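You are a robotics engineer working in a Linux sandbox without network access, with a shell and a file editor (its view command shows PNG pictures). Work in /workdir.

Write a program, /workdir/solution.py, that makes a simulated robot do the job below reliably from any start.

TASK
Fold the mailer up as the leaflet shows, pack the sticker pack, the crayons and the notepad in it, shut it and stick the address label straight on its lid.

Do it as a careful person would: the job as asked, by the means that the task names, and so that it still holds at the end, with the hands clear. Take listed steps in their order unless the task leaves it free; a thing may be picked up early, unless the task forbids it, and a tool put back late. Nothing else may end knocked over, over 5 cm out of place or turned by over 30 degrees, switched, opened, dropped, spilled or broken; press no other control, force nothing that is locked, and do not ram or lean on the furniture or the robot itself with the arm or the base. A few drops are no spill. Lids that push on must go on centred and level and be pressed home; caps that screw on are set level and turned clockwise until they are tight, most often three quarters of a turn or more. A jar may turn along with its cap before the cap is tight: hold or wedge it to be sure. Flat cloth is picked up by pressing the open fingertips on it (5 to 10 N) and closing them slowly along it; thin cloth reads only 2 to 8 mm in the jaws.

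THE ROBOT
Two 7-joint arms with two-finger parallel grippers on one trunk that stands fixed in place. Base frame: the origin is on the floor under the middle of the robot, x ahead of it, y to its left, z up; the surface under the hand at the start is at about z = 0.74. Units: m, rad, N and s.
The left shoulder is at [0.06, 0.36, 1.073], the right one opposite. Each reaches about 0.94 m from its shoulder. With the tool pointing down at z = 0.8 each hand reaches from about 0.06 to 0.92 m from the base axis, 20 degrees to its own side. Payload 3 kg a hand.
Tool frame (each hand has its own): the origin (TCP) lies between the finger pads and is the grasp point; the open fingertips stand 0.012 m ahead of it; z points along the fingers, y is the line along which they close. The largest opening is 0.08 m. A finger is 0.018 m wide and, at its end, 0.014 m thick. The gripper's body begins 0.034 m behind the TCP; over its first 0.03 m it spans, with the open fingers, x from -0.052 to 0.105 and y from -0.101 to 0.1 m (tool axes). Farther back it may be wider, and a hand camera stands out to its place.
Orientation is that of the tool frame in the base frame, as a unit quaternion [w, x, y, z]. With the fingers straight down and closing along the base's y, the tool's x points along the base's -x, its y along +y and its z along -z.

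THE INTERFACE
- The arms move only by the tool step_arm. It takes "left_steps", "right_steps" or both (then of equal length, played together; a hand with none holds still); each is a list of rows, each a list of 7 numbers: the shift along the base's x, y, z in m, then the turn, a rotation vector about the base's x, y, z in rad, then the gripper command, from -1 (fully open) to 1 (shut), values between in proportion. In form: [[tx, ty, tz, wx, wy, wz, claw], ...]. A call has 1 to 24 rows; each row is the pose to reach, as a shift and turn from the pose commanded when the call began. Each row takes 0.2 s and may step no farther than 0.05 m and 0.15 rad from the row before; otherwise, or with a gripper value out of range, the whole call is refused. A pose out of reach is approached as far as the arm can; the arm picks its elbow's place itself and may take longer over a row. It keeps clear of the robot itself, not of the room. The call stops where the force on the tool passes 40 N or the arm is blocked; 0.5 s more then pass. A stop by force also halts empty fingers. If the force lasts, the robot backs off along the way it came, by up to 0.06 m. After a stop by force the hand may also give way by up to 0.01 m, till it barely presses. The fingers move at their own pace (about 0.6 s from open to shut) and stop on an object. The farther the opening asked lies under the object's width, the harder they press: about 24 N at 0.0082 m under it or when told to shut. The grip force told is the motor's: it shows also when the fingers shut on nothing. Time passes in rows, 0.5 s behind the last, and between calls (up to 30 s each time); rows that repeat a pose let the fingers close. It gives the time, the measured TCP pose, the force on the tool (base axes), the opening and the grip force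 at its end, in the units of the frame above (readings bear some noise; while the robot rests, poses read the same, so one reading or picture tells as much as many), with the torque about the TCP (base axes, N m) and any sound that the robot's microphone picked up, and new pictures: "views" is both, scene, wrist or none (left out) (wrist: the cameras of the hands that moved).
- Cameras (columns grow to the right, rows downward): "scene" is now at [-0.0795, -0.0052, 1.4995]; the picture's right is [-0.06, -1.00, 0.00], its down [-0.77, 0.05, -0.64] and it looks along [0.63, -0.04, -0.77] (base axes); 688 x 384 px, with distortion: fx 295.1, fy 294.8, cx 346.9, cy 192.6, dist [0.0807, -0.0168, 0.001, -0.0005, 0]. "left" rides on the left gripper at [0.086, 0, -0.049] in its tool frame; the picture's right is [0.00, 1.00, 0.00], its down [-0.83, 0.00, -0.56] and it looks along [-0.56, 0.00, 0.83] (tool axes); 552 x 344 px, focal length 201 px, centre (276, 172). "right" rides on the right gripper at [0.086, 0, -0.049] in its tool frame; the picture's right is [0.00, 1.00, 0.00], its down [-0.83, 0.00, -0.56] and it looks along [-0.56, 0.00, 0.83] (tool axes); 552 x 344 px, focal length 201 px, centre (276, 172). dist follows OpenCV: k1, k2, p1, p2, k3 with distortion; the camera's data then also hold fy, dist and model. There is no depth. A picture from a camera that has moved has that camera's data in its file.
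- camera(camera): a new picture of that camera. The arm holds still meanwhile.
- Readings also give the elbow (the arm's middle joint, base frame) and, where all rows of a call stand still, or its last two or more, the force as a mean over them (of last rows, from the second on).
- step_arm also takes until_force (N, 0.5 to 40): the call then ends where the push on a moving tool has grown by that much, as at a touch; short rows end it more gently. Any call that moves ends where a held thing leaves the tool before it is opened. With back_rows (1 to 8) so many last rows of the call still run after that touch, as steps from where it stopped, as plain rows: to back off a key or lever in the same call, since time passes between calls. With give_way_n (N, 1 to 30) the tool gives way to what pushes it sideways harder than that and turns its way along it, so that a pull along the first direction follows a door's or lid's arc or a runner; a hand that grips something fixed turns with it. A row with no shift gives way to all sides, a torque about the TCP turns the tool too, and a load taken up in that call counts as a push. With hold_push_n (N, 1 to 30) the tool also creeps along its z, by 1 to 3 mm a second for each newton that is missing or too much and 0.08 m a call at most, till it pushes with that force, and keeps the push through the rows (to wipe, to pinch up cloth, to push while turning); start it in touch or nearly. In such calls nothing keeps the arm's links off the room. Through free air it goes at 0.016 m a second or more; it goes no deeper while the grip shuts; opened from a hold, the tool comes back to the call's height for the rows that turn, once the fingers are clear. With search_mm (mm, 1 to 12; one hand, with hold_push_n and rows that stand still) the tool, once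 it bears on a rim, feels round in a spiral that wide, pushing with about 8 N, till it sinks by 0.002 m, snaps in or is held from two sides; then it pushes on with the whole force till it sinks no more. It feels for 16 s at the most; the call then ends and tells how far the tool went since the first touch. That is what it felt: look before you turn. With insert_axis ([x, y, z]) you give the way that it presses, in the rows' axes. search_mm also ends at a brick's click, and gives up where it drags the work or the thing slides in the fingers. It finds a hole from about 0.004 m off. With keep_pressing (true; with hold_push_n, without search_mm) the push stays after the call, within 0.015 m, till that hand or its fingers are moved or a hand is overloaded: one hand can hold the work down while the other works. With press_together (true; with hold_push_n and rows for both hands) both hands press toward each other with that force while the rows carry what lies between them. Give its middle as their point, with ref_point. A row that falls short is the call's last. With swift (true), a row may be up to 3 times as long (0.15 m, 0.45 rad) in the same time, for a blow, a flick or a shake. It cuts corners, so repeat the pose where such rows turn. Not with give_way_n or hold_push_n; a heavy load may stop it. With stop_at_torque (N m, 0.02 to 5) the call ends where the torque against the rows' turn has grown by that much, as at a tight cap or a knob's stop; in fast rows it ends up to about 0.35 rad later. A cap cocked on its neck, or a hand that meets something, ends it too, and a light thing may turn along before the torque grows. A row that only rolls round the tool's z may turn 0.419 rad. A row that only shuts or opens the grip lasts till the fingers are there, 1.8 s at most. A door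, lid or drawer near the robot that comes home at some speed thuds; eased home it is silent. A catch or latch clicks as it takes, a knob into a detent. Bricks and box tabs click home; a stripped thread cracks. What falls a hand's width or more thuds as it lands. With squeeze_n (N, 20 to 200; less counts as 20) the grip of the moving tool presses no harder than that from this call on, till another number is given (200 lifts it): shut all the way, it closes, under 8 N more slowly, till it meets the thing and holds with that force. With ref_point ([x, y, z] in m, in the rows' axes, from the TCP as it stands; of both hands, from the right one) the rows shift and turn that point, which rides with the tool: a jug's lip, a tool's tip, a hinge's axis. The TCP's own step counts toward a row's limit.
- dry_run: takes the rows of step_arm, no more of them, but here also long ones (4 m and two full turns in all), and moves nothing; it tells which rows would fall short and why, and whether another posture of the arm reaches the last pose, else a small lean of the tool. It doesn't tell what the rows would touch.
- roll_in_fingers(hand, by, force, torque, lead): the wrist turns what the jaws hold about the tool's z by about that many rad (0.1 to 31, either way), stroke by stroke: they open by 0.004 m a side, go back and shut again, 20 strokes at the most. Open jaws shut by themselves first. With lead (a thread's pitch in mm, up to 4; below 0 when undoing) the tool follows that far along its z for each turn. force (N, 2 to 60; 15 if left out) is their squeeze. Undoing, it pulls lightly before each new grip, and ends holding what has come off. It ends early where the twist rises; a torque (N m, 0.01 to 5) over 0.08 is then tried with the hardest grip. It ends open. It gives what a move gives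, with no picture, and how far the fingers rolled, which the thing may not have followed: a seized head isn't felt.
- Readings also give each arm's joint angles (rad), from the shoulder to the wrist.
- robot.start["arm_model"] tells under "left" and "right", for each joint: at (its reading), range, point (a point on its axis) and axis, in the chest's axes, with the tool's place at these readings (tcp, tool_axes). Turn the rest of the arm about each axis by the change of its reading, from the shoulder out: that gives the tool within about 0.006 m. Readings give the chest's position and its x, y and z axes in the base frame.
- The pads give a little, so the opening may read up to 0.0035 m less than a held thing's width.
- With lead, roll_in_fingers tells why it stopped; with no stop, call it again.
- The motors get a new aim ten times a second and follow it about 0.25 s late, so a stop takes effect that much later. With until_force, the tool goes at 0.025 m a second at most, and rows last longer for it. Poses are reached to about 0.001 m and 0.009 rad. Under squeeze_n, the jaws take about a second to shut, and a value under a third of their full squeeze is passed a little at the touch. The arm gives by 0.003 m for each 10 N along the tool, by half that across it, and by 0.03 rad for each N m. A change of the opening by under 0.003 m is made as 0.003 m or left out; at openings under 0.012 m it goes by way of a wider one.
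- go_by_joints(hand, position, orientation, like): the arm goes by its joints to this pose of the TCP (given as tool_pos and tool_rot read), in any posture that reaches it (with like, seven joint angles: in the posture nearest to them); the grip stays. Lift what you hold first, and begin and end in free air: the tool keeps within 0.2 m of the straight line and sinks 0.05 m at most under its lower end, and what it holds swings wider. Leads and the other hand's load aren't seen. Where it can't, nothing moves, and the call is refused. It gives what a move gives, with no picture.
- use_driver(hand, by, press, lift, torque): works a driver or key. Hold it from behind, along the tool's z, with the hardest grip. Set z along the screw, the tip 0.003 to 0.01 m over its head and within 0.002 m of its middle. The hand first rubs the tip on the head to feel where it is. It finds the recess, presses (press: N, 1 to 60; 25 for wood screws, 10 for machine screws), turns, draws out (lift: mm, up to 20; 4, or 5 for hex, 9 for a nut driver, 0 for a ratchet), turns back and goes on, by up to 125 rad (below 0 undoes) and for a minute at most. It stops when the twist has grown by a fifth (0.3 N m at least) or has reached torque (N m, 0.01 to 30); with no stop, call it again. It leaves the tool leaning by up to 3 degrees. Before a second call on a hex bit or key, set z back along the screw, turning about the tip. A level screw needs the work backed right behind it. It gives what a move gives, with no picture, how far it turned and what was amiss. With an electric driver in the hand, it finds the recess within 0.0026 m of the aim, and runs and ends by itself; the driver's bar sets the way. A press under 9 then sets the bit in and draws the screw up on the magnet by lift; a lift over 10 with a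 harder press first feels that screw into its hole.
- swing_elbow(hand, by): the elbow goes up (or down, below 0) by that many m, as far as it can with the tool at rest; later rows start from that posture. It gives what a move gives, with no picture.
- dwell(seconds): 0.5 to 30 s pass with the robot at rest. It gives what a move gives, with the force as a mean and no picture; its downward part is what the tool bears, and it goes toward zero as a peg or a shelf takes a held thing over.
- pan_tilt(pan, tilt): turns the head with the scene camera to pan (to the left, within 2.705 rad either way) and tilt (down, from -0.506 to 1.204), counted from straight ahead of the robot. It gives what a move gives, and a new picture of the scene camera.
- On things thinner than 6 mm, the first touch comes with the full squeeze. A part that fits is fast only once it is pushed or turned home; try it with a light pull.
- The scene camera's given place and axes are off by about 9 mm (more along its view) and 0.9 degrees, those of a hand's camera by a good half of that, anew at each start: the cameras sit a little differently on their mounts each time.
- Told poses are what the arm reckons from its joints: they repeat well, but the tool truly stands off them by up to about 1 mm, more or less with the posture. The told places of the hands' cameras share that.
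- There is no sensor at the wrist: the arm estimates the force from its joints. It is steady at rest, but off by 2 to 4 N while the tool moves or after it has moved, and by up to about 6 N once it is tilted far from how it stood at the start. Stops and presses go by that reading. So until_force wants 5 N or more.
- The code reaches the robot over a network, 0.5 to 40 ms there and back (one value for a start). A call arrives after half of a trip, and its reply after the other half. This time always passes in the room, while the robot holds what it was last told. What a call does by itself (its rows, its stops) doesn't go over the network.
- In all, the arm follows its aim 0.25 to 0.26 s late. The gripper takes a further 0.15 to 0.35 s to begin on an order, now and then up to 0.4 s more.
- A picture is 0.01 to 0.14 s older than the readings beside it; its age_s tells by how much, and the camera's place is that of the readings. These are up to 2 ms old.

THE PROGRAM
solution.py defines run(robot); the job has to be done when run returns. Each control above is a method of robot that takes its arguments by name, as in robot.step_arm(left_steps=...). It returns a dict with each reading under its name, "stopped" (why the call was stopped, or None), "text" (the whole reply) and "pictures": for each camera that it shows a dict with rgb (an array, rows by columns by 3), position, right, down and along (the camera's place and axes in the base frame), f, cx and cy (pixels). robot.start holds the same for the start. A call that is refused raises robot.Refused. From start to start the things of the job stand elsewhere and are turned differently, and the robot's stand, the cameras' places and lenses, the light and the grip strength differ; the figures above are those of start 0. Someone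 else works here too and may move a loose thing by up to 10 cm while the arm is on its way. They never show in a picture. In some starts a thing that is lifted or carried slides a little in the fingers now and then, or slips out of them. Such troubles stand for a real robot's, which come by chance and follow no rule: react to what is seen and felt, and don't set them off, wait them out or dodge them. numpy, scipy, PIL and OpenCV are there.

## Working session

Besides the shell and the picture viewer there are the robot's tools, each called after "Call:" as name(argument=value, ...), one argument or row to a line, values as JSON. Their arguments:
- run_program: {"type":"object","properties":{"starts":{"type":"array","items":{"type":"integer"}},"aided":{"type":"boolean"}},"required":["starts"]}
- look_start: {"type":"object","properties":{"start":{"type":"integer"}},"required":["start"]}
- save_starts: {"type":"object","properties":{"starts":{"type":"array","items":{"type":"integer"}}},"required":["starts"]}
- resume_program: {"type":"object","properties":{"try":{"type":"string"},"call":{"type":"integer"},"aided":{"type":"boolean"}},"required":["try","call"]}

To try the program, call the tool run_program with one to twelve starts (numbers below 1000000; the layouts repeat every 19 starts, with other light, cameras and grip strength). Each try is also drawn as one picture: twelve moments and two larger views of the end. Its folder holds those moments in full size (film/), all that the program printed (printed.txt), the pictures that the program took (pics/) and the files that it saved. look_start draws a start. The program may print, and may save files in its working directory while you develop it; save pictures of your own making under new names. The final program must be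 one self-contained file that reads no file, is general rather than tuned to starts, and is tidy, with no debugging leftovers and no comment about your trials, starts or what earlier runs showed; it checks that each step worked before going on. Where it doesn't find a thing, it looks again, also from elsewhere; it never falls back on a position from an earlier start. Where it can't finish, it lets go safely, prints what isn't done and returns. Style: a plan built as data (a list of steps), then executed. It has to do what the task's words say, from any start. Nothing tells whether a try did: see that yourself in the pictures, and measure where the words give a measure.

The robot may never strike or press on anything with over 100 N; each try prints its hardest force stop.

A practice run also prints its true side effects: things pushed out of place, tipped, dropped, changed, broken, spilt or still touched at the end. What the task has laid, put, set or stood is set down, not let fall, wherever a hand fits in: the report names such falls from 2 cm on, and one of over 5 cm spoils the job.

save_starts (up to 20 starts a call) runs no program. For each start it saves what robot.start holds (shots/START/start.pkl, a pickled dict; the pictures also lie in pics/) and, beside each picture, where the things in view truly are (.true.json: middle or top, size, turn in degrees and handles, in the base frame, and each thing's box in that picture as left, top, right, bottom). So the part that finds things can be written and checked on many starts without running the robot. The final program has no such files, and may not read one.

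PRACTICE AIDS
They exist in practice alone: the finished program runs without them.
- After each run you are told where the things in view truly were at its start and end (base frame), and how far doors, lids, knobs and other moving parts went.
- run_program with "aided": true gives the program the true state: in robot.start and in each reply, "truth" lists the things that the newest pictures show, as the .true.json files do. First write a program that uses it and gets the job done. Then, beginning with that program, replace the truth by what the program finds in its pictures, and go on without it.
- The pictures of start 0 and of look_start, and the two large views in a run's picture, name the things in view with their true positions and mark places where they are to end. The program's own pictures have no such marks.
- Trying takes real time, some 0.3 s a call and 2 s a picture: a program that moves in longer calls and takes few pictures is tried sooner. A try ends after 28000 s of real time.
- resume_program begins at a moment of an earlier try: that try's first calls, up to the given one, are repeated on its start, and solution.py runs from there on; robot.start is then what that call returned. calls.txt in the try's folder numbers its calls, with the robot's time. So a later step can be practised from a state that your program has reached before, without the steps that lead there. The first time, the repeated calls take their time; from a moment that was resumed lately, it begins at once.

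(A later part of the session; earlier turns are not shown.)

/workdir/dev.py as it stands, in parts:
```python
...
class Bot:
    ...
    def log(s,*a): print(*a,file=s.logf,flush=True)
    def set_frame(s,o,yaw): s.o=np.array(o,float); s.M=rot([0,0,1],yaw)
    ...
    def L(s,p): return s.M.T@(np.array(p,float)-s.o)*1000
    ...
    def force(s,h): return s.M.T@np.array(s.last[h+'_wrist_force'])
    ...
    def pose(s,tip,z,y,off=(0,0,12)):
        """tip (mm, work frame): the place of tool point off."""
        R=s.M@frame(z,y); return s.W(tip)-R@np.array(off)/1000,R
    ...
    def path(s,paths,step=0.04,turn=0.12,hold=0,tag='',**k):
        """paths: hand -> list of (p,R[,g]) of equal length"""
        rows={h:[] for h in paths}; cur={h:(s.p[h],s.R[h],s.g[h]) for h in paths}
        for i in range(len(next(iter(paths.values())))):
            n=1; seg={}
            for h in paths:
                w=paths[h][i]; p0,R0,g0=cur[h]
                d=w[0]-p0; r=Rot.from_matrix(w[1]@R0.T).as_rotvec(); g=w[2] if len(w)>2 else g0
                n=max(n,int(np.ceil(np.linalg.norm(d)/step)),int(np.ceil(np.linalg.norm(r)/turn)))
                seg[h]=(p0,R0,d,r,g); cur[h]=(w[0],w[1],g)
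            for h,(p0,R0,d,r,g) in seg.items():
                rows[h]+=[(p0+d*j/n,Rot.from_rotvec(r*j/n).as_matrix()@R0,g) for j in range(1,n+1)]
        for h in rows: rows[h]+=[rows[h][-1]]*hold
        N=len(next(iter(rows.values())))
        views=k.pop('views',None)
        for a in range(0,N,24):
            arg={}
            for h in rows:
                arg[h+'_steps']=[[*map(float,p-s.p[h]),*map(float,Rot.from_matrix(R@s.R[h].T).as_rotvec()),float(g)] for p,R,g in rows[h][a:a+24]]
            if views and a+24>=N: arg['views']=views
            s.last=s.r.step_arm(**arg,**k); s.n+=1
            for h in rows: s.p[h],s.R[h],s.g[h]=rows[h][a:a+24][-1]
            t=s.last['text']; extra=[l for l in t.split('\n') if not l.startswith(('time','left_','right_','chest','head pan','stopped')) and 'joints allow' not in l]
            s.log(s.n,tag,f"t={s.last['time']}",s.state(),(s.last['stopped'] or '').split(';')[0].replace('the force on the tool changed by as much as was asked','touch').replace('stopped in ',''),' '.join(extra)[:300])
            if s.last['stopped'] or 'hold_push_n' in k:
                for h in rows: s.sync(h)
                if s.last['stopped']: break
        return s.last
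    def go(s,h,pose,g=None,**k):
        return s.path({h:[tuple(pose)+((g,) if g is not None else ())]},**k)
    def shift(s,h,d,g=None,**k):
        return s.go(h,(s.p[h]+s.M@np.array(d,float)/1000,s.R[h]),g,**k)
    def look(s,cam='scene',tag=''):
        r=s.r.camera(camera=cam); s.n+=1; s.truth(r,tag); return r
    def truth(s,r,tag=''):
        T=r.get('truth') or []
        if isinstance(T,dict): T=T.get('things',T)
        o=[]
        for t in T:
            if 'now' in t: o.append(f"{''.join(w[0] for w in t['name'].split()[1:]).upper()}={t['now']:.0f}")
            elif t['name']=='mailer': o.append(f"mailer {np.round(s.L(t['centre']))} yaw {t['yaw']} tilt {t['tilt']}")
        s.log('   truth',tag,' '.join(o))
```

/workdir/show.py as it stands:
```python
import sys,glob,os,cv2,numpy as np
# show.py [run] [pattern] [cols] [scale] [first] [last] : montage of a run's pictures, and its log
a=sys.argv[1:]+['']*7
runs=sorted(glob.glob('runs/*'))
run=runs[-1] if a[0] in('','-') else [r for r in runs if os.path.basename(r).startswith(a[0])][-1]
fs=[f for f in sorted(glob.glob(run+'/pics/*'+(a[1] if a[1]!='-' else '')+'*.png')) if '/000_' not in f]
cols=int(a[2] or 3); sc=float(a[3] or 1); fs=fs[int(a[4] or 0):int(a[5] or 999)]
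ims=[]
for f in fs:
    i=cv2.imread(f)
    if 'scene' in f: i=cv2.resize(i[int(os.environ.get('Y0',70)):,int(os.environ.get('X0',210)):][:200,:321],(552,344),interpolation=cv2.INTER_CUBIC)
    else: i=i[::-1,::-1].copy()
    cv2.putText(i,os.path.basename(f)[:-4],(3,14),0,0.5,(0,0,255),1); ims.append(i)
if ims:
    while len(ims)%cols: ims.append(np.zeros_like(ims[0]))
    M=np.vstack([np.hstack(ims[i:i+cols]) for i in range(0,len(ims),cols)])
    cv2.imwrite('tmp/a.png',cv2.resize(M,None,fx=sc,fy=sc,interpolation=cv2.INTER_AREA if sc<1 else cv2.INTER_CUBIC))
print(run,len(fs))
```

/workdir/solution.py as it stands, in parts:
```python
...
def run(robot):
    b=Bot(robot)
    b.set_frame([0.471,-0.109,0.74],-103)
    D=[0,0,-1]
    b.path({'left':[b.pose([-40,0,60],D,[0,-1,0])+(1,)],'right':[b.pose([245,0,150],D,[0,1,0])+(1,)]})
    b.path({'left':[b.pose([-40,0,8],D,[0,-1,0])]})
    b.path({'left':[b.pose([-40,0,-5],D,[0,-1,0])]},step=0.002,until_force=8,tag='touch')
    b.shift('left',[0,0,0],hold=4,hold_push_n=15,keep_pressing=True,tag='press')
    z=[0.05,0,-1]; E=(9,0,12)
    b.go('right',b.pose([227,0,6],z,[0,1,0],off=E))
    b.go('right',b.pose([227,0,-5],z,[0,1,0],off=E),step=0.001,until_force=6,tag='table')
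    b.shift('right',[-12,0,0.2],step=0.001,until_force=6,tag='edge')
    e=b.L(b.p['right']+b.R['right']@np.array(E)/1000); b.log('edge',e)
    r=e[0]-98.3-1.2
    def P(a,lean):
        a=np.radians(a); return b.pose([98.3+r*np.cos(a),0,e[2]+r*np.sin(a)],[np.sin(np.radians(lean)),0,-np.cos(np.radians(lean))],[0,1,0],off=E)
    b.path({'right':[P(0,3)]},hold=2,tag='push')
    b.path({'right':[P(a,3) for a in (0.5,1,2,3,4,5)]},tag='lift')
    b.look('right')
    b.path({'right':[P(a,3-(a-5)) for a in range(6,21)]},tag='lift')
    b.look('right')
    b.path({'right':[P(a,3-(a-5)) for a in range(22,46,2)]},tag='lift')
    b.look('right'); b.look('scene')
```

View /workdir/tmp/a.png

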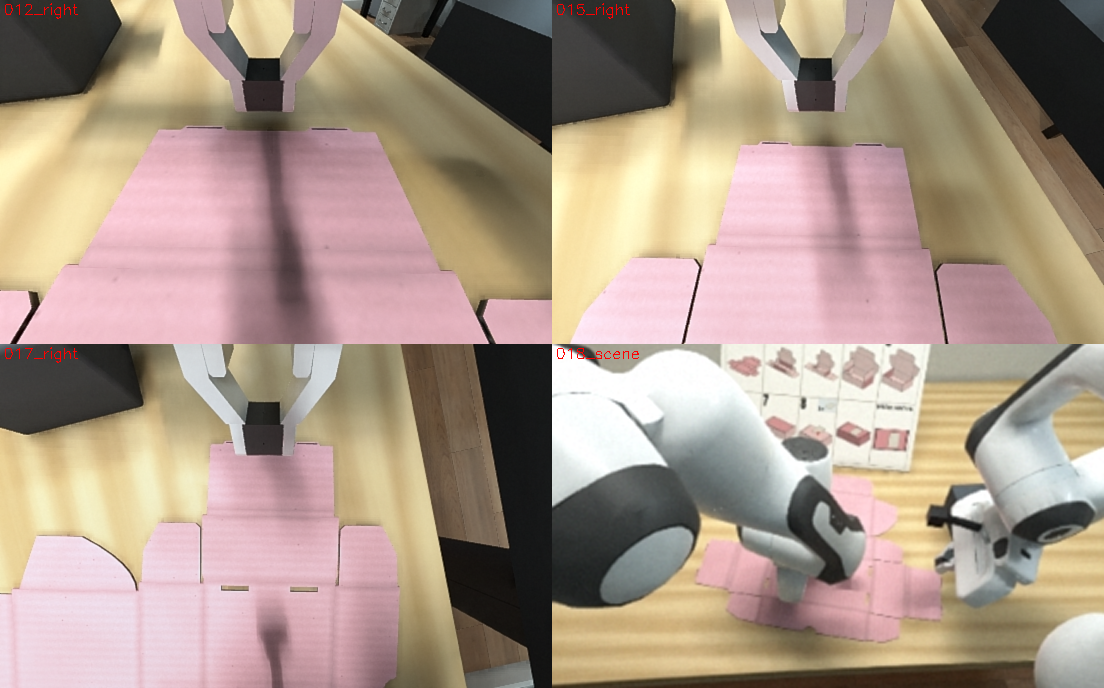

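```bash
cd /workdir; python3 - <<'E'
s=open('solution.py').read()
a=s.index("    b.shift('right',[-12"); z=s.index("    r=e[0]")
s=s[:a]+"""    b.shift('right',[-4,0,0.5],step=0.002,hold=2)
    for i in range(10):
        b.shift('right',[-0.7,0,0],hold=2,tag='edge')
        if b.force('right')[0]>4: break
    e=b.L(b.p['right']+b.R['right']@np.array(E)/1000); b.log('edge',e)
"""+s[z:].replace('-98.3-1.2','-98.3')
open('solution.py','w').write(s)
E
cat > rr.sh <<'E'
#!/bin/bash
# rr.sh pattern cols scale logskip
cd /workdir; python3 show.py - "${1:--}" ${2:-3} ${3:-0.8} ${5:-0} ${6:-999}; tail -n +${4:-1} $(ls -d runs/* | tail -1)/log.txt; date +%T
E
chmod +x rr.sh
```

```text
(no output)
```

Call:
run_program(
  starts=[0],
  aided=true,
)

```text
start 0: the program ran to its end; ended at 38 s after 25 calls; force stops 1, the hardest at 40 N; side effects: mailer is still touched; picture: runs/006_start0/film.png
truly, at the start (base frame, m): mailer middle [0.471, -0.109, 0.741], turned -103.0 degrees; sticker pack middle [0.639, 0.254, 0.752], turned -17.0 degrees; mailer inside top [0.475, -0.11, 0.743], turned -103.0 degrees; crayons middle [0.662, 0.329, 0.753], turned -15.0 degrees; notepad middle [0.616, 0.176, 0.752], turned -18.0 degrees; address label middle [0.531, -0.439, 0.815], turned -89.0 degrees; order tray middle [0.64, 0.255, 0.745], turned -17.0 degrees; mailer left inner wall middle [0.516, 0.078, 0.741], turned to 0.0 degrees (shut 90.0, open 0.0); mailer right wall top middle [0.434, -0.264, 0.741], turned to 0.0 degrees (shut 90.0, open 0.0); mailer right outer wall middle [0.441, -0.233, 0.741], turned to -0.0 degrees (shut 90.0, open 0.0); mailer right back ear middle [0.527, -0.247, 0.741], turned to 0.0 degrees (shut 90.0, open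 0.0); mailer right inner wall middle [0.426, -0.295, 0.741], turned to 0.0 degrees (shut 90.0, open 0.0); mailer left wall top middle [0.508, 0.047, 0.741], turned to 0.0 degrees (shut 90.0, open 0.0); mailer right front ear middle [0.358, -0.206, 0.741], turned to -0.0 degrees (shut 90.0, open 0.0); mailer right lid wing middle [0.616, -0.255, 0.741], turned to 0.0 degrees (shut 90.0, open 0.0); label feeder middle [0.572, -0.438, 0.777], turned -89.0 degrees
truly, at the end (base frame, m): mailer middle [0.474, -0.108, 0.741], turned -104.0 degrees; sticker pack middle [0.639, 0.254, 0.752], turned -17.0 degrees; crayons middle [0.662, 0.329, 0.753], turned -15.0 degrees; notepad middle [0.616, 0.176, 0.752], turned -18.0 degrees; mailer right inner wall middle [0.429, -0.294, 0.742], turned to -0.0 degrees (shut 90.0, open 0.0); mailer left outer wall middle [0.504, 0.016, 0.742], turned to 0.0 degrees (shut 90.0, open 0.0); mailer right wall top middle [0.437, -0.263, 0.742], turned to -0.0 degrees (shut 90.0, open 0.0); mailer front wall middle [0.389, -0.087, 0.742], turned to 0.1 degrees (shut 90.0, open 0.0); mailer back wall middle [0.56, -0.129, 0.741], turned to 0.0 degrees (shut 90.0, open 0.0); mailer right outer wall middle [0.444, -0.232, 0.742], turned to 0.3 degrees (shut 90.0, open 0.0); mailer left front ear middle [0.419, 0.03, 0.742], turned to 0.0 degrees (shut 90.0, open 0.0); mailer left back ear middle [0.587, -0.011, 0.742], turned to 0.0 degrees (shut 90.0, open 0.0); mailer left wall top middle [0.512, 0.047, 0.742], turned to -0.0 degrees (shut 90.0, open 0.0); mailer right front ear middle [0.362, -0.205, 0.742], turned to -0.0 degrees (shut 90.0, open 0.0); mailer right back ear middle [0.53, -0.246, 0.742], turned to 0.0 degrees (shut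 90.0, open 0.0); mailer left inner wall middle [0.52, 0.078, 0.742], turned to -0.0 degrees (shut 90.0, open 0.0)
truly, parts that move: mailer left inner wall turns from 90 (shut) to 0 (open) degrees: 0 at the start, 0 to 0 on the way, -0 at the end; mailer right wall top turns from 90 (shut) to 0 (open) degrees: 0 at the start, 0 to 0 on the way, -0 at the end; mailer right outer wall turns from 90 (shut) to 0 (open) degrees: -0 at the start, -0 to 0.3 on the way, 0.3 at the end; mailer right back ear turns from 90 (shut) to 0 (open) degrees: 0 at the start, 0 to 0 on the way, 0 at the end; mailer right inner wall turns from 90 (shut) to 0 (open) degrees: 0 at the start, 0 to 0 on the way, -0 at the end; mailer left wall top turns from 90 (shut) to 0 (open) degrees: 0 at the start, 0 to 0 on the way, -0 at the end; mailer right front ear turns from 90 (shut) to 0 (open) degrees: -0 at the start, -0 to -0 on the way, -0 at the end; mailer right lid wing turns from 90 (shut) to 0 (open) degrees: 0 at the start, 0 to 0 on the way, 0 at the end
```

```bash
/workdir/rr.sh - 2 0.9 6
```

```text
runs/006_start0 4
6 table t=15.0 l -39.1,1.3,2.9 F 0.0,0.3,1.3 o0 | r 236.0,0.3,1.2 F 1.1,-0.4,-0.1 o0 row 18 (right hand): touch stops so far: 1, the hardest at 40 N
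7  t=17.3 l -39.1,1.3,2.9 F -0.1,0.5,1.2 o0 | r 232.8,-0.4,1.2 F 0.7,0.4,-0.5 o0  stops so far: 1, the hardest at 40 N
8 edge t=18.4 l -39.1,1.3,2.9 F -0.2,0.4,1.4 o0 | r 232.8,-0.3,1.2 F 0.4,0.5,-0.5 o0  stops so far: 1, the hardest at 40 N
9 edge t=19.5 l -39.1,1.3,2.9 F 0.0,0.4,1.2 o0 | r 231.7,0.5,1.3 F 0.4,0.7,-0.3 o0  stops so far: 1, the hardest at 40 N
10 edge t=20.6 l -39.1,1.3,2.9 F -0.0,0.6,1.4 o0 | r 230.8,0.2,1.5 F 0.9,0.9,-0.4 o0  stops so far: 1, the hardest at 40 N
11 edge t=21.7 l -39.1,1.3,2.9 F -0.1,0.3,1.2 o0 | r 230.8,0.2,1.5 F 1.0,0.9,-0.3 o0  stops so far: 1, the hardest at 40 N
12 edge t=22.8 l -39.1,1.3,2.9 F -0.0,0.5,1.2 o0 | r 229.8,0.3,1.0 F 0.9,1.0,-1.2 o0  stops so far: 1, the hardest at 40 N
13 edge t=23.9 l -39.2,1.2,2.9 F -0.3,0.8,1.5 o0 | r 228.7,0.0,1.1 F 1.2,1.1,-1.3 o0  stops so far: 1, the hardest at 40 N
14 edge t=25.0 l -39.2,1.2,2.9 F -0.3,0.7,1.4 o0 | r 228.7,0.0,1.1 F 1.3,1.2,-1.5 o0  stops so far: 1, the hardest at 40 N
15 edge t=26.1 l -39.1,1.3,2.9 F -0.2,0.7,1.3 o0 | r 227.7,0.2,1.3 F 1.2,0.9,-1.8 o0  stops so far: 1, the hardest at 40 N
16 edge t=27.2 l -39.2,1.2,2.9 F -0.3,0.7,1.4 o0 | r 226.6,0.2,1.3 F 0.9,0.6,-1.8 o0  stops so far: 1, the hardest at 40 N
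17 edge t=28.4 l -39.2,1.2,2.9 F -0.4,0.5,1.3 o0 | r 226.7,0.2,1.3 F 0.5,0.7,-1.9 o0  stops so far: 1, the hardest at 40 N
edge [215.9670684    0.25272373   1.27825573]
18 push t=29.5 l -39.2,1.2,2.9 F -0.1,0.5,1.2 o0 | r 226.7,0.2,1.3 F 0.7,1.1,-1.9 o0  stops so far: 1, the hardest at 40 N
19 lift t=31.2 l -39.1,1.3,2.9 F 0.1,0.2,1.9 o0 | r 226.1,-0.2,11.2 F 1.2,0.3,0.1 o0  stops so far: 1, the hardest at 40 N
   truth  mailer [-3.  2.  1.] yaw -104.0 tilt 0 RIW=-0 RWT=-0 LOW=0 FW=0 BW=-0 ROW=0 LFE=0 LBE=0 LWT=-0 RFE=-0
21 lift t=34.7 l -39.2,1.2,3.0 F -0.1,0.2,0.6 o0 | r 218.5,0.5,39.4 F 0.3,-1.3,-0.1 o0  stops so far: 1, the hardest at 40 N
   truth  mailer [-2.  3.  1.] yaw -104.0 tilt 0 RIW=-0 RWT=-0 LOW=0 FW=0 BW=-0 ROW=0 LFE=0 LBE=0 LWT=-0 RFE=-0
23 lift t=37.6 l -39.2,1.4,3.0 F -0.6,-0.4,1.1 o0 | r 191.8,0.4,77.8 F 1.0,-0.7,-0.2 o0  stops so far: 1, the hardest at 40 N
   truth  mailer [-2.  3.  1.] yaw -104.0 tilt 0 RIW=-0 LOW=0 RWT=-0 FW=0 BW=0 ROW=0 LFE=0 LBE=0 LWT=-0 RFE=-0
   truth  mailer [-2.  3.  1.] yaw -104.0 tilt 0 RIW=-0 LOW=0 RWT=-0 FW=0 BW=0 ROW=0 LFE=0 LBE=0 LWT=-0 RFE=-0 RBE=0 LIW=-0
10:06:18
```

View /workdir/tmp/a.png

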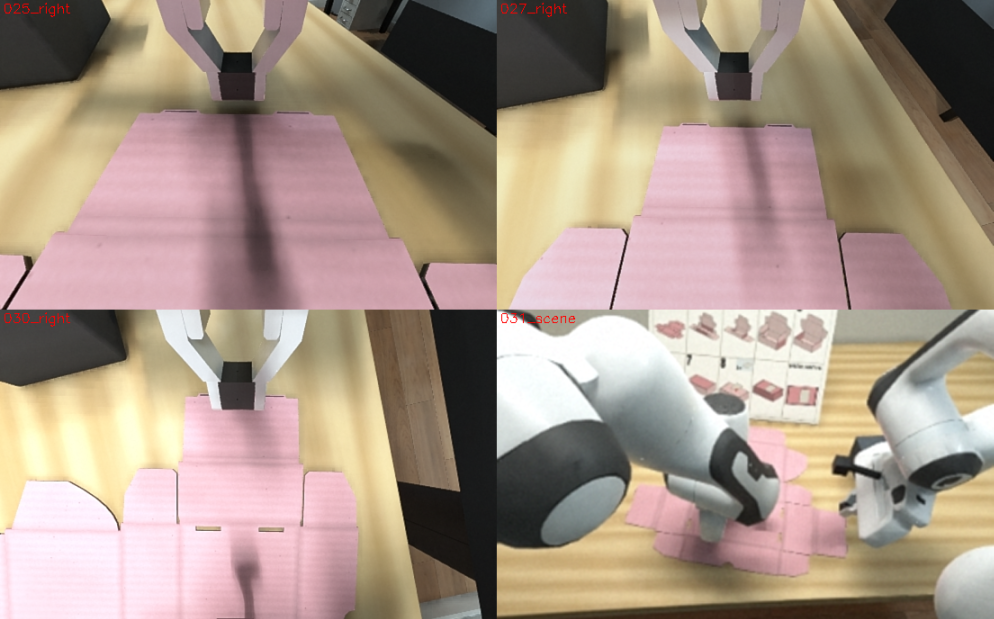

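```bash
cd /workdir; head -6 runs/006_start0/log.txt; cat runs/006_start0/calls.txt | head
```

```text
1  t=4.3 l -40.9,0.1,60.0 F -1.9,0.2,-0.1 o0 | r 244.8,-0.3,150.0 F 0.9,0.7,-0.8 o0  
2  t=6.0 l -39.8,-0.3,8.2 F -0.4,-0.8,0.8 o0 | r 244.6,0.3,150.3 F 1.0,0.2,-1.2 o0  
3 touch t=7.8 l -40.1,-0.1,2.9 F 0.9,-1.5,1.1 o0 | r 244.7,0.3,150.3 F 0.6,0.2,-1.4 o0 row 7 (left hand): touch 
4 press t=9.3 l -39.8,0.4,2.8 F -2.2,-6.1,13.8 o0 | r 244.6,0.1,150.4 F 0.5,0.5,-1.3 o0  
5  t=10.9 l -39.8,2.3,3.0 F 0.6,1.0,-1.0 o5 | r 235.0,-0.1,16.0 F 0.7,2.1,-2.0 o0 row 4 (left hand): the force on the tool passed its limit at 40 N (the readings are from after the stop) stops so far: 1, the hardest at 40 N
6 table t=15.0 l -39.1,1.3,2.9 F 0.0,0.3,1.3 o0 | r 236.0,0.3,1.2 F 1.1,-0.4,-0.1 o0 row 18 (right hand): touch stops so far: 1, the hardest at 40 N
1 4.3 s step_arm
2 6.0 s step_arm
3 7.8 s step_arm
4 9.3 s step_arm
5 10.9 s step_arm
6 15.0 s step_arm
7 17.3 s step_arm
8 18.4 s step_arm
9 19.5 s step_arm
10 20.6 s step_arm
```

```bash
cd /workdir; python3 - <<'E'
s=open('solution.py').read()
s=s.replace("b.shift('left',[0,0,0],hold=4,hold_push_n=15,keep_pressing=True,tag='press')","b.shift('left',[0,0,-5],step=0.002,hold=2,tag='press')")
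open('solution.py','w').write(s)
s=open('dev.py').read()
s=s.replace("'head pan','stopped')","'head pan','stopped','stops so far')")
open('dev.py','w').write(s)
E
```

```text
(no output)
```

Call:
run_program(
  starts=[0],
  aided=true,
)

```text
start 0: the program ran to its end; ended at 36 s after 25 calls; force stops 0; side effects: mailer is still touched; picture: runs/007_start0/film.png
truly, at the start (base frame, m): mailer middle [0.471, -0.109, 0.741], turned -103.0 degrees; sticker pack middle [0.639, 0.254, 0.752], turned -17.0 degrees; mailer inside top [0.475, -0.11, 0.743], turned -103.0 degrees; crayons middle [0.662, 0.329, 0.753], turned -15.0 degrees; notepad middle [0.616, 0.176, 0.752], turned -18.0 degrees; address label middle [0.531, -0.439, 0.815], turned -89.0 degrees; order tray middle [0.64, 0.255, 0.745], turned -17.0 degrees; mailer left inner wall middle [0.516, 0.078, 0.741], turned to 0.0 degrees (shut 90.0, open 0.0); mailer right wall top middle [0.434, -0.264, 0.741], turned to 0.0 degrees (shut 90.0, open 0.0); mailer right outer wall middle [0.441, -0.233, 0.741], turned to -0.0 degrees (shut 90.0, open 0.0); mailer right back ear middle [0.527, -0.247, 0.741], turned to 0.0 degrees (shut 90.0, open 0.0); mailer right inner wall middle [0.426, -0.295, 0.741], turned to 0.0 degrees (shut 90.0, open 0.0); mailer left wall top middle [0.508, 0.047, 0.741], turned to 0.0 degrees (shut 90.0, open 0.0); mailer right front ear middle [0.358, -0.206, 0.741], turned to -0.0 degrees (shut 90.0, open 0.0); mailer right lid wing middle [0.616, -0.255, 0.741], turned to 0.0 degrees (shut 90.0, open 0.0); label feeder middle [0.572, -0.438, 0.777], turned -89.0 degrees
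truly, at the end (base frame, m): mailer middle [0.474, -0.107, 0.741], turned -104.0 degrees; sticker pack middle [0.639, 0.254, 0.752], turned -17.0 degrees; crayons middle [0.662, 0.329, 0.753], turned -15.0 degrees; notepad middle [0.616, 0.176, 0.752], turned -18.0 degrees; mailer right inner wall middle [0.428, -0.293, 0.742], turned to -0.0 degrees (shut 90.0, open 0.0); mailer left outer wall middle [0.504, 0.017, 0.742], turned to 0.0 degrees (shut 90.0, open 0.0); mailer right wall top middle [0.436, -0.263, 0.742], turned to -0.0 degrees (shut 90.0, open 0.0); mailer front wall middle [0.389, -0.086, 0.742], turned to 0.0 degrees (shut 90.0, open 0.0); mailer back wall middle [0.559, -0.128, 0.741], turned to -0.0 degrees (shut 90.0, open 0.0); mailer right outer wall middle [0.444, -0.231, 0.742], turned to 0.0 degrees (shut 90.0, open 0.0); mailer left front ear middle [0.418, 0.031, 0.742], turned to 0.0 degrees (shut 90.0, open 0.0); mailer left back ear middle [0.587, -0.01, 0.742], turned to 0.0 degrees (shut 90.0, open 0.0); mailer left wall top middle [0.512, 0.048, 0.742], turned to -0.0 degrees (shut 90.0, open 0.0); mailer right back ear middle [0.529, -0.245, 0.742], turned to 0.0 degrees (shut 90.0, open 0.0); mailer right front ear middle [0.361, -0.204, 0.742], turned to -0.0 degrees (shut 90.0, open 0.0); mailer left inner wall middle [0.519, 0.079, 0.742], turned to -0.0 degrees (shut 90.0, open 0.0)
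truly, parts that move: mailer left inner wall turns from 90 (shut) to 0 (open) degrees: 0 at the start, 0 to 0 on the way, -0 at the end; mailer right wall top turns from 90 (shut) to 0 (open) degrees: 0 at the start, 0 to 0 on the way, -0 at the end; mailer right outer wall turns from 90 (shut) to 0 (open) degrees: -0 at the start, -0 to -0 on the way, 0 at the end; mailer right back ear turns from 90 (shut) to 0 (open) degrees: 0 at the start, 0 to 0 on the way, 0 at the end; mailer right inner wall turns from 90 (shut) to 0 (open) degrees: 0 at the start, 0 to 0 on the way, -0 at the end; mailer left wall top turns from 90 (shut) to 0 (open) degrees: 0 at the start, 0 to 0 on the way, -0 at the end; mailer right front ear turns from 90 (shut) to 0 (open) degrees: -0 at the start, -0 to -0 on the way, -0 at the end; mailer right lid wing turns from 90 (shut) to 0 (open) degrees: 0 at the start, 0 to 0 on the way, 0 at the end
```

```bash
/workdir/rr.sh - 2 0.9 3
```

```text
runs/007_start0 4
3 touch t=7.8 l -40.1,-0.1,2.9 F 0.9,-1.5,1.1 o0 | r 244.7,0.3,150.3 F 0.6,0.2,-1.4 o0 row 7 (left hand): touch 
4 press t=9.3 l -40.1,-0.0,2.8 F -1.2,-5.0,11.1 o0 | r 244.6,0.1,150.4 F 0.5,0.5,-1.3 o0  
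5  t=10.7 l -39.8,0.4,2.8 F 1.1,-4.7,10.9 o0 | r 235.2,0.3,6.7 F 0.4,0.3,-0.6 o0  
6 table t=12.9 l -39.9,0.3,2.9 F 1.3,-0.5,-0.9 o0 | r 235.1,-0.1,1.1 F 0.7,1.9,0.5 o0 row 9 (right hand): touch 
7  t=15.2 l -39.9,0.4,2.9 F 0.7,-0.0,-1.1 o0 | r 232.4,0.3,1.2 F 0.9,1.3,-0.3 o0  
8 edge t=16.3 l -39.8,0.4,2.9 F 0.7,-0.1,-0.7 o0 | r 231.3,0.5,1.1 F 1.0,1.7,-0.5 o0  
9 edge t=17.4 l -39.9,0.4,2.9 F 0.1,-0.4,-0.4 o0 | r 230.8,0.5,1.3 F 0.8,1.3,0.2 o0  
10 edge t=18.5 l -39.9,0.4,2.9 F -0.0,-0.4,-0.6 o0 | r 229.8,0.3,1.5 F 0.3,1.4,0.5 o0  
11 edge t=19.6 l -39.9,0.4,2.9 F -0.2,-0.4,-0.8 o0 | r 229.8,0.3,1.5 F 0.6,1.6,0.4 o0  
12 edge t=20.7 l -39.8,0.4,2.9 F 0.2,-0.4,-0.6 o0 | r 229.1,0.2,1.4 F 0.3,1.9,0.7 o0  
13 edge t=21.8 l -39.8,0.4,2.9 F -0.1,-0.3,-0.6 o0 | r 227.9,1.0,1.5 F 0.9,1.5,0.2 o0  
14 edge t=22.9 l -39.8,0.5,2.9 F -0.2,-0.4,-0.6 o0 | r 227.0,0.6,1.4 F 1.3,1.6,0.0 o0  
15 edge t=24.0 l -39.8,0.4,2.9 F -0.2,-0.3,-0.5 o0 | r 227.0,0.7,1.4 F 1.3,1.8,0.1 o0  
16 edge t=25.1 l -39.8,0.4,2.9 F -0.0,-0.3,-0.5 o0 | r 225.9,0.7,1.3 F 0.8,1.5,0.4 o0  
17 edge t=26.3 l -39.9,0.4,2.9 F -0.2,-0.4,-0.7 o0 | r 225.1,0.3,1.4 F 1.3,2.0,0.3 o0  
edge [ 2.15061999e+02 -8.38236740e-02  1.21273854e+00]
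18 push t=27.4 l -39.8,0.4,2.9 F 0.4,-0.4,-0.4 o0 | r 225.1,0.3,1.4 F 0.8,2.0,-0.3 o0  
19 lift t=29.1 l -39.8,0.4,2.9 F 0.5,-0.4,-0.7 o0 | r 224.7,0.8,11.5 F -0.0,1.0,-0.7 o0  
   truth  mailer [-3.  1.  2.] yaw -104.0 tilt 0 RIW=-0 RWT=-0 LOW=0 FW=0 BW=-0 ROW=0 LFE=0 LBE=0 LWT=-0 RBE=0
21 lift t=32.6 l -39.8,0.4,2.9 F -0.2,0.6,1.6 o0 | r 217.7,0.2,39.1 F 0.8,0.2,-0.2 o0  
   truth  mailer [-2.  1.  1.] yaw -104.0 tilt 0 RIW=-0 RWT=-0 LOW=0 FW=0 BW=-0 ROW=0 LFE=0 LBE=0 LWT=-0 RBE=0
23 lift t=35.5 l -39.7,0.3,2.9 F -0.7,0.2,1.5 o0 | r 190.4,1.6,76.9 F 0.3,-1.5,0.7 o0  
   truth  mailer [-3.  2.  1.] yaw -104.0 tilt 0 RIW=-0 LOW=0 RWT=-0 FW=0 BW=-0 ROW=0 LFE=0 LBE=0 LWT=-0 RBE=0
   truth  mailer [-3.  2.  1.] yaw -104.0 tilt 0 RIW=-0 LOW=0 RWT=-0 FW=0 BW=-0 ROW=0 LFE=0 LBE=0 LWT=-0 RBE=0 RFE=-0 LIW=-0
10:07:59
```

View /workdir/tmp/a.png

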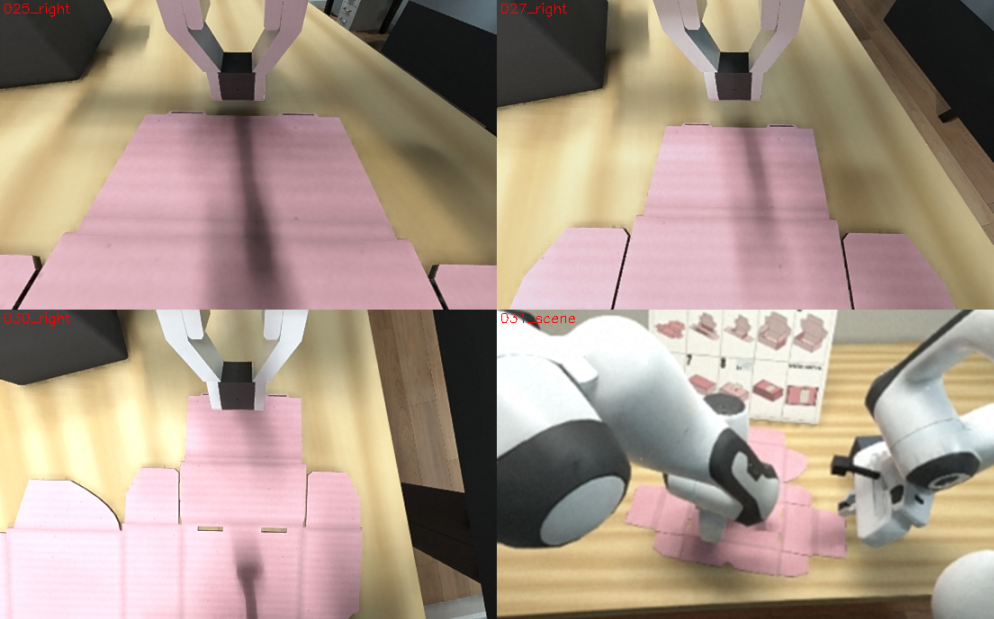

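```bash
cd /workdir; python3 - <<'E'
s=open('solution.py').read()
l="    b.shift('left',[0,0,-5],step=0.002,hold=2,tag='press')\n"
s=s.replace(l,'')
s=s.replace("    b.shift('right',[-4,0,0.5]",l.replace('-5]','-7]')+"    b.shift('right',[-5,0,0.5]")
open('solution.py','w').write(s)
E
```

```text
(no output)
```

Call:
run_program(
  starts=[0],
  aided=true,
)

```text
start 0: the program ran to its end; ended at 28 s after 20 calls; force stops 0; side effects: mailer is still touched; picture: runs/008_start0/film.png
truly, at the start (base frame, m): mailer middle [0.471, -0.109, 0.741], turned -103.0 degrees; sticker pack middle [0.639, 0.254, 0.752], turned -17.0 degrees; mailer inside top [0.475, -0.11, 0.743], turned -103.0 degrees; crayons middle [0.662, 0.329, 0.753], turned -15.0 degrees; notepad middle [0.616, 0.176, 0.752], turned -18.0 degrees; address label middle [0.531, -0.439, 0.815], turned -89.0 degrees; order tray middle [0.64, 0.255, 0.745], turned -17.0 degrees; mailer left inner wall middle [0.516, 0.078, 0.741], turned to 0.0 degrees (shut 90.0, open 0.0); mailer right wall top middle [0.434, -0.264, 0.741], turned to 0.0 degrees (shut 90.0, open 0.0); mailer right outer wall middle [0.441, -0.233, 0.741], turned to -0.0 degrees (shut 90.0, open 0.0); mailer right back ear middle [0.527, -0.247, 0.741], turned to 0.0 degrees (shut 90.0, open 0.0); mailer right inner wall middle [0.426, -0.295, 0.741], turned to 0.0 degrees (shut 90.0, open 0.0); mailer left wall top middle [0.508, 0.047, 0.741], turned to 0.0 degrees (shut 90.0, open 0.0); mailer right front ear middle [0.358, -0.206, 0.741], turned to -0.0 degrees (shut 90.0, open 0.0); mailer right lid wing middle [0.616, -0.255, 0.741], turned to 0.0 degrees (shut 90.0, open 0.0); label feeder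 middle [0.572, -0.438, 0.777], turned -89.0 degrees
truly, at the end (base frame, m): mailer middle [0.472, -0.11, 0.741], turned -104.0 degrees; sticker pack middle [0.639, 0.254, 0.752], turned -17.0 degrees; mailer inside top [0.476, -0.111, 0.743], turned -104.0 degrees; crayons middle [0.662, 0.329, 0.753], turned -15.0 degrees; notepad middle [0.616, 0.176, 0.752], turned -18.0 degrees; mailer right inner wall middle [0.427, -0.296, 0.744], turned to 1.3 degrees (shut 90.0, open 0.0); mailer left outer wall middle [0.502, 0.014, 0.741], turned to 0.0 degrees (shut 90.0, open 0.0); mailer right wall top middle [0.435, -0.265, 0.742], turned to 1.2 degrees (shut 90.0, open 0.0); mailer back wall middle [0.558, -0.13, 0.741], turned to 0.0 degrees (shut 90.0, open 0.0); mailer front wall middle [0.387, -0.089, 0.742], turned to 0.0 degrees (shut 90.0, open 0.0); mailer right outer wall middle [0.442, -0.234, 0.742], turned to 0.4 degrees (shut 90.0, open 0.0); mailer left back ear middle [0.585, -0.012, 0.742], turned to 0.0 degrees (shut 90.0, open 0.0); mailer left front ear middle [0.416, 0.028, 0.742], turned to 0.0 degrees (shut 90.0, open 0.0); mailer left wall top middle [0.509, 0.046, 0.742], turned to -0.0 degrees (shut 90.0, open 0.0); mailer right back ear middle [0.528, -0.248, 0.742], turned to 0.0 degrees (shut 90.0, open 0.0); mailer right front ear middle [0.359, -0.207, 0.742], turned to 0.0 degrees (shut 90.0, open 0.0)
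truly, parts that move: mailer left inner wall turns from 90 (shut) to 0 (open) degrees: 0 at the start, 0 to 0 on the way, -0 at the end; mailer right wall top turns from 90 (shut) to 0 (open) degrees: 0 at the start, 0 to 1.2 on the way, 1.2 at the end; mailer right outer wall turns from 90 (shut) to 0 (open) degrees: -0 at the start, -0 to 0.4 on the way, 0.4 at the end; mailer right back ear turns from 90 (shut) to 0 (open) degrees: 0 at the start, 0 to 0 on the way, 0 at the end; mailer right inner wall turns from 90 (shut) to 0 (open) degrees: 0 at the start, 0 to 1.3 on the way, 1.3 at the end; mailer left wall top turns from 90 (shut) to 0 (open) degrees: 0 at the start, 0 to 0 on the way, -0 at the end; mailer right front ear turns from 90 (shut) to 0 (open) degrees: -0 at the start, -0 to -0 on the way, 0 at the end; mailer right lid wing turns from 90 (shut) to 0 (open) degrees: 0 at the start, 0 to 0 on the way, 0 at the end
```

```bash
/workdir/rr.sh - 2 0.9 5
```

```text
runs/008_start0 4
5 table t=9.8 l -39.9,0.1,2.7 F 0.4,-2.3,-0.3 o0 | r 236.1,0.4,1.2 F 1.4,0.3,0.2 o0 row 7 (right hand): touch 
6 press t=11.5 l -39.1,1.0,2.6 F -3.4,-8.1,15.7 o0 | r 236.0,0.2,1.3 F 1.3,0.7,-0.4 o0  
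7  t=13.0 l -39.2,1.1,2.6 F -3.1,-7.9,15.2 o0 | r 230.7,-0.3,1.6 F 2.3,1.1,-1.2 o0  
8 edge t=14.1 l -39.2,1.1,2.6 F -3.2,-7.9,15.5 o0 | r 230.7,-0.3,1.6 F 2.4,0.9,-1.3 o0  
9 edge t=15.2 l -39.1,1.1,2.6 F -3.0,-7.9,15.6 o0 | r 229.6,0.1,1.9 F 1.9,0.8,-1.0 o0  
10 edge t=16.3 l -39.1,1.1,2.6 F -3.1,-7.8,15.3 o0 | r 228.7,-0.1,2.1 F 3.5,1.6,-0.9 o0  
11 edge t=17.4 l -39.1,1.2,2.6 F -3.0,-7.7,15.3 o0 | r 228.7,-0.1,2.0 F 3.6,1.4,-0.7 o0  
12 edge t=18.6 l -39.1,1.2,2.6 F -3.3,-7.6,15.4 o0 | r 228.7,0.2,1.2 F 5.6,0.6,0.9 o0  
edge [218.65890336   0.37992612   1.26511947]
13 push t=19.7 l -39.1,1.2,2.6 F -3.3,-7.6,15.3 o0 | r 228.6,0.1,1.2 F 7.2,2.7,0.0 o0  
14 lift t=21.4 l -39.1,1.4,2.6 F -2.9,-7.4,15.5 o0 | r 226.9,-0.3,12.0 F 1.4,1.6,-0.9 o0  
   truth  mailer [1. 1. 1.] yaw -104.0 tilt 0 RIW=1 RWT=1 LOW=0 BW=0 FW=0 ROW=0 LBE=0 LFE=0 LWT=-0 RBE=0
16 lift t=24.9 l -39.1,1.4,2.7 F -1.4,-5.1,14.6 o0 | r 220.4,0.1,40.7 F 0.3,-0.0,-0.8 o0  
   truth  mailer [1. 1. 1.] yaw -104.0 tilt 0 RIW=1 RWT=1 LOW=0 BW=0 FW=0 ROW=0 LBE=0 LFE=0 LWT=-0 RBE=0
18 lift t=27.8 l -39.0,1.4,2.7 F -0.7,-4.4,13.7 o0 | r 191.6,0.4,79.9 F 0.1,-1.2,0.2 o0  
   truth  mailer [1. 1. 1.] yaw -104.0 tilt 0 RIW=1 LOW=0 RWT=1 BW=0 FW=0 ROW=0 LBE=0 LFE=0 LWT=-0 RBE=0
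   truth  mailer [1. 1. 1.] yaw -104.0 tilt 0 RIW=1 LOW=0 RWT=1 BW=0 FW=0 ROW=0 LBE=0 LFE=0 LWT=-0 RBE=0 RFE=0
10:09:29
```

View /workdir/tmp/a.png

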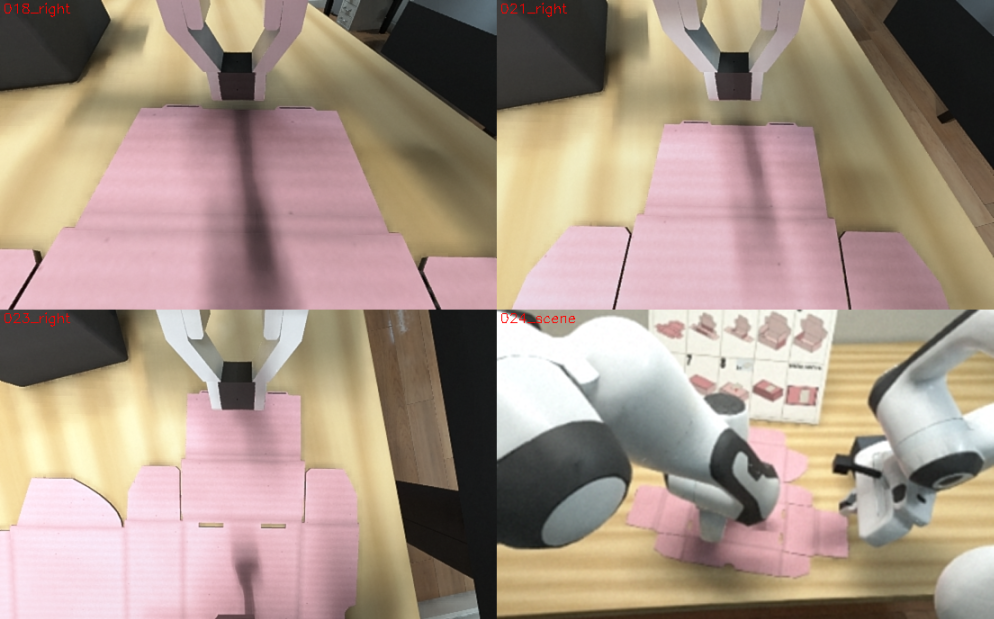

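```bash
cd /workdir; cat > solution.py <<'E'
import sys; sys.path.insert(0,'/workdir')
from dev import *
def run(robot):
    b=Bot(robot)
    b.set_frame([0.471,-0.109,0.74],-103)
    D=[0,0,-1]
    b.path({'left':[b.pose([-40,0,60],D,[0,-1,0])+(1,)],'right':[b.pose([245,0,150],D,[0,1,0])+(1,)]})
    b.path({'left':[b.pose([-40,0,8],D,[0,-1,0])]})
    b.path({'left':[b.pose([-40,0,-6],D,[0,-1,0])]},step=0.002,tag='press')
    z=[0.02,0,-1]; E=(9,0,12)
    b.go('right',b.pose([224,0,6],z,[0,1,0],off=E))
    b.go('right',b.pose([224,0,0.5],z,[0,1,0],off=E),step=0.002,hold=2,tag='table')
    b.go('right',b.pose([217.5,0,0.7],z,[0,1,0],off=E),step=0.001,hold=2,tag='edge')
    for i in range(8):
        b.shift('right',[-0.3,0,1.2],hold=2,tag='lift')
        b.look('right')
E
sed -i "s/={t\['now'\]:.0f}/={t['now']:.1f}/" dev.py
python3 - <<'E'
s=open('/workdir/dev.py').read()
s=s.replace("""            if 'now' in t: o.append""","""            if 'now' in t and abs(t['now'])>0.25: o.append""")
open('/workdir/dev.py','w').write(s)
E
```

```text
(no output)
```

Call:
run_program(
  starts=[0],
  aided=true,
)

```text
start 0: the program ran to its end; ended at 20 s after 22 calls; force stops 1, the hardest at 40 N; side effects: mailer is still touched; picture: runs/009_start0/film.png
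truly, at the start (base frame, m): mailer middle [0.471, -0.109, 0.741], turned -103.0 degrees; sticker pack middle [0.639, 0.254, 0.752], turned -17.0 degrees; mailer inside top [0.475, -0.11, 0.743], turned -103.0 degrees; crayons middle [0.662, 0.329, 0.753], turned -15.0 degrees; notepad middle [0.616, 0.176, 0.752], turned -18.0 degrees; address label middle [0.531, -0.439, 0.815], turned -89.0 degrees; order tray middle [0.64, 0.255, 0.745], turned -17.0 degrees; mailer left inner wall middle [0.516, 0.078, 0.741], turned to 0.0 degrees (shut 90.0, open 0.0); mailer right wall top middle [0.434, -0.264, 0.741], turned to 0.0 degrees (shut 90.0, open 0.0); mailer right outer wall middle [0.441, -0.233, 0.741], turned to -0.0 degrees (shut 90.0, open 0.0); mailer right back ear middle [0.527, -0.247, 0.741], turned to 0.0 degrees (shut 90.0, open 0.0); mailer right inner wall middle [0.426, -0.295, 0.741], turned to 0.0 degrees (shut 90.0, open 0.0); mailer left wall top middle [0.508, 0.047, 0.741], turned to 0.0 degrees (shut 90.0, open 0.0); mailer right front ear middle [0.358, -0.206, 0.741], turned to -0.0 degrees (shut 90.0, open 0.0); mailer right lid wing middle [0.616, -0.255, 0.741], turned to 0.0 degrees (shut 90.0, open 0.0); label feeder middle [0.572, -0.438, 0.777], turned -89.0 degrees
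truly, at the end (base frame, m): mailer middle [0.471, -0.109, 0.741], turned -103.0 degrees; sticker pack middle [0.639, 0.254, 0.752], turned -17.0 degrees; crayons middle [0.662, 0.329, 0.753], turned -15.0 degrees; notepad middle [0.616, 0.176, 0.752], turned -18.0 degrees; mailer right inner wall middle [0.427, -0.296, 0.742], turned to -0.0 degrees (shut 90.0, open 0.0); mailer right wall top middle [0.434, -0.265, 0.742], turned to -0.0 degrees (shut 90.0, open 0.0); mailer left outer wall middle [0.501, 0.015, 0.742], turned to 0.0 degrees (shut 90.0, open 0.0); mailer back wall middle [0.557, -0.13, 0.742], turned to 0.0 degrees (shut 90.0, open 0.0); mailer front wall middle [0.386, -0.089, 0.742], turned to 0.0 degrees (shut 90.0, open 0.0); mailer right outer wall middle [0.442, -0.233, 0.742], turned to 0.0 degrees (shut 90.0, open 0.0); mailer left back ear middle [0.584, -0.012, 0.742], turned to 0.0 degrees (shut 90.0, open 0.0); mailer left front ear middle [0.415, 0.029, 0.742], turned to 0.0 degrees (shut 90.0, open 0.0); mailer left wall top middle [0.509, 0.046, 0.742], turned to -0.0 degrees (shut 90.0, open 0.0); mailer right back ear middle [0.528, -0.247, 0.742], turned to 0.0 degrees (shut 90.0, open 0.0); mailer right front ear middle [0.359, -0.207, 0.742], turned to 0.0 degrees (shut 90.0, open 0.0); mailer left inner wall middle [0.516, 0.077, 0.742], turned to -0.0 degrees (shut 90.0, open 0.0)
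truly, parts that move: mailer left inner wall turns from 90 (shut) to 0 (open) degrees: 0 at the start, 0 to 0 on the way, -0 at the end; mailer right wall top turns from 90 (shut) to 0 (open) degrees: 0 at the start, 0 to 0 on the way, -0 at the end; mailer right outer wall turns from 90 (shut) to 0 (open) degrees: -0 at the start, -0 to -0 on the way, 0 at the end; mailer right back ear turns from 90 (shut) to 0 (open) degrees: 0 at the start, 0 to 0 on the way, 0 at the end; mailer right inner wall turns from 90 (shut) to 0 (open) degrees: 0 at the start, 0 to 0 on the way, -0 at the end; mailer left wall top turns from 90 (shut) to 0 (open) degrees: 0 at the start, 0 to 0 on the way, -0 at the end; mailer right front ear turns from 90 (shut) to 0 (open) degrees: -0 at the start, -0 to -0 on the way, 0 at the end; mailer right lid wing turns from 90 (shut) to 0 (open) degrees: 0 at the start, 0 to 0 on the way, 0 at the end
```

```bash
/workdir/rr.sh - 4 0.7 3
```

```text
runs/009_start0 8
3 press t=6.6 l -39.3,0.9,2.6 F -3.2,-4.7,19.5 o0 | r 244.8,-0.0,150.1 F 0.5,0.8,-0.6 o0  
4  t=7.9 l -39.2,0.9,2.6 F -3.1,-6.2,21.1 o0 | r 232.0,-0.2,6.1 F 0.2,-0.1,-0.5 o0  
5 table t=9.4 l -39.2,0.9,2.6 F -3.3,-5.1,20.0 o0 | r 233.3,-0.1,1.0 F 1.1,0.8,0.3 o0  
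6 edge t=10.9 l -39.0,0.7,2.9 F 0.8,0.6,-0.1 o0 | r 229.9,-0.0,1.0 F 1.1,1.5,-0.7 o5 row 5 (right hand): the force on the tool passed its limit at 40 N (the readings are from after the stop) 
7 lift t=12.0 l -39.2,0.8,2.8 F 0.5,-0.4,0.7 o0 | r 229.7,1.0,1.8 F 0.4,1.5,-0.6 o0  
   truth  mailer [0. 0. 1.] yaw -103.0 tilt 0
9 lift t=13.2 l -39.2,0.9,2.8 F 0.7,0.4,0.1 o0 | r 228.8,0.8,2.9 F 0.2,1.7,-0.5 o0  
   truth  mailer [0. 0. 1.] yaw -104.0 tilt 0
11 lift t=14.3 l -39.2,0.9,2.8 F 0.2,-0.1,0.4 o0 | r 229.1,0.7,3.9 F 0.8,1.2,-1.0 o0  
   truth  mailer [0. 0. 1.] yaw -104.0 tilt 0
13 lift t=15.4 l -39.2,0.9,2.8 F -0.3,0.0,0.4 o0 | r 228.3,0.3,5.6 F 0.2,1.9,-0.6 o0  
   truth  mailer [0. 0. 1.] yaw -103.0 tilt 0
15 lift t=16.5 l -39.2,0.8,2.8 F -0.0,-0.3,0.1 o0 | r 228.4,0.6,6.5 F 0.2,2.0,-0.9 o0  
   truth  mailer [0. 0. 1.] yaw -103.0 tilt 0
17 lift t=17.6 l -39.3,1.0,2.8 F -0.4,0.2,0.1 o0 | r 228.4,0.4,7.9 F 0.5,1.8,-1.0 o0  
   truth  mailer [0. 0. 1.] yaw -103.0 tilt 0
19 lift t=18.8 l -39.3,0.9,2.8 F -0.4,0.1,0.2 o0 | r 227.1,0.3,8.6 F 0.7,1.7,-1.0 o0  
   truth  mailer [0. 0. 1.] yaw -103.0 tilt 0
21 lift t=19.9 l -39.2,0.9,2.8 F -0.5,-0.2,0.3 o0 | r 227.2,0.2,9.7 F 0.8,2.0,-1.4 o0  
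   truth  mailer [0. 0. 1.] yaw -103.0 tilt 0
10:11:14
```

```bash
cd /workdir; sed -i 's/\[224,0,0.5\]/[223,0,1.3]/; s/\[217.5,0,0.7\]/[217.8,0,1.4]/' solution.py
```

```text
(no output)
```

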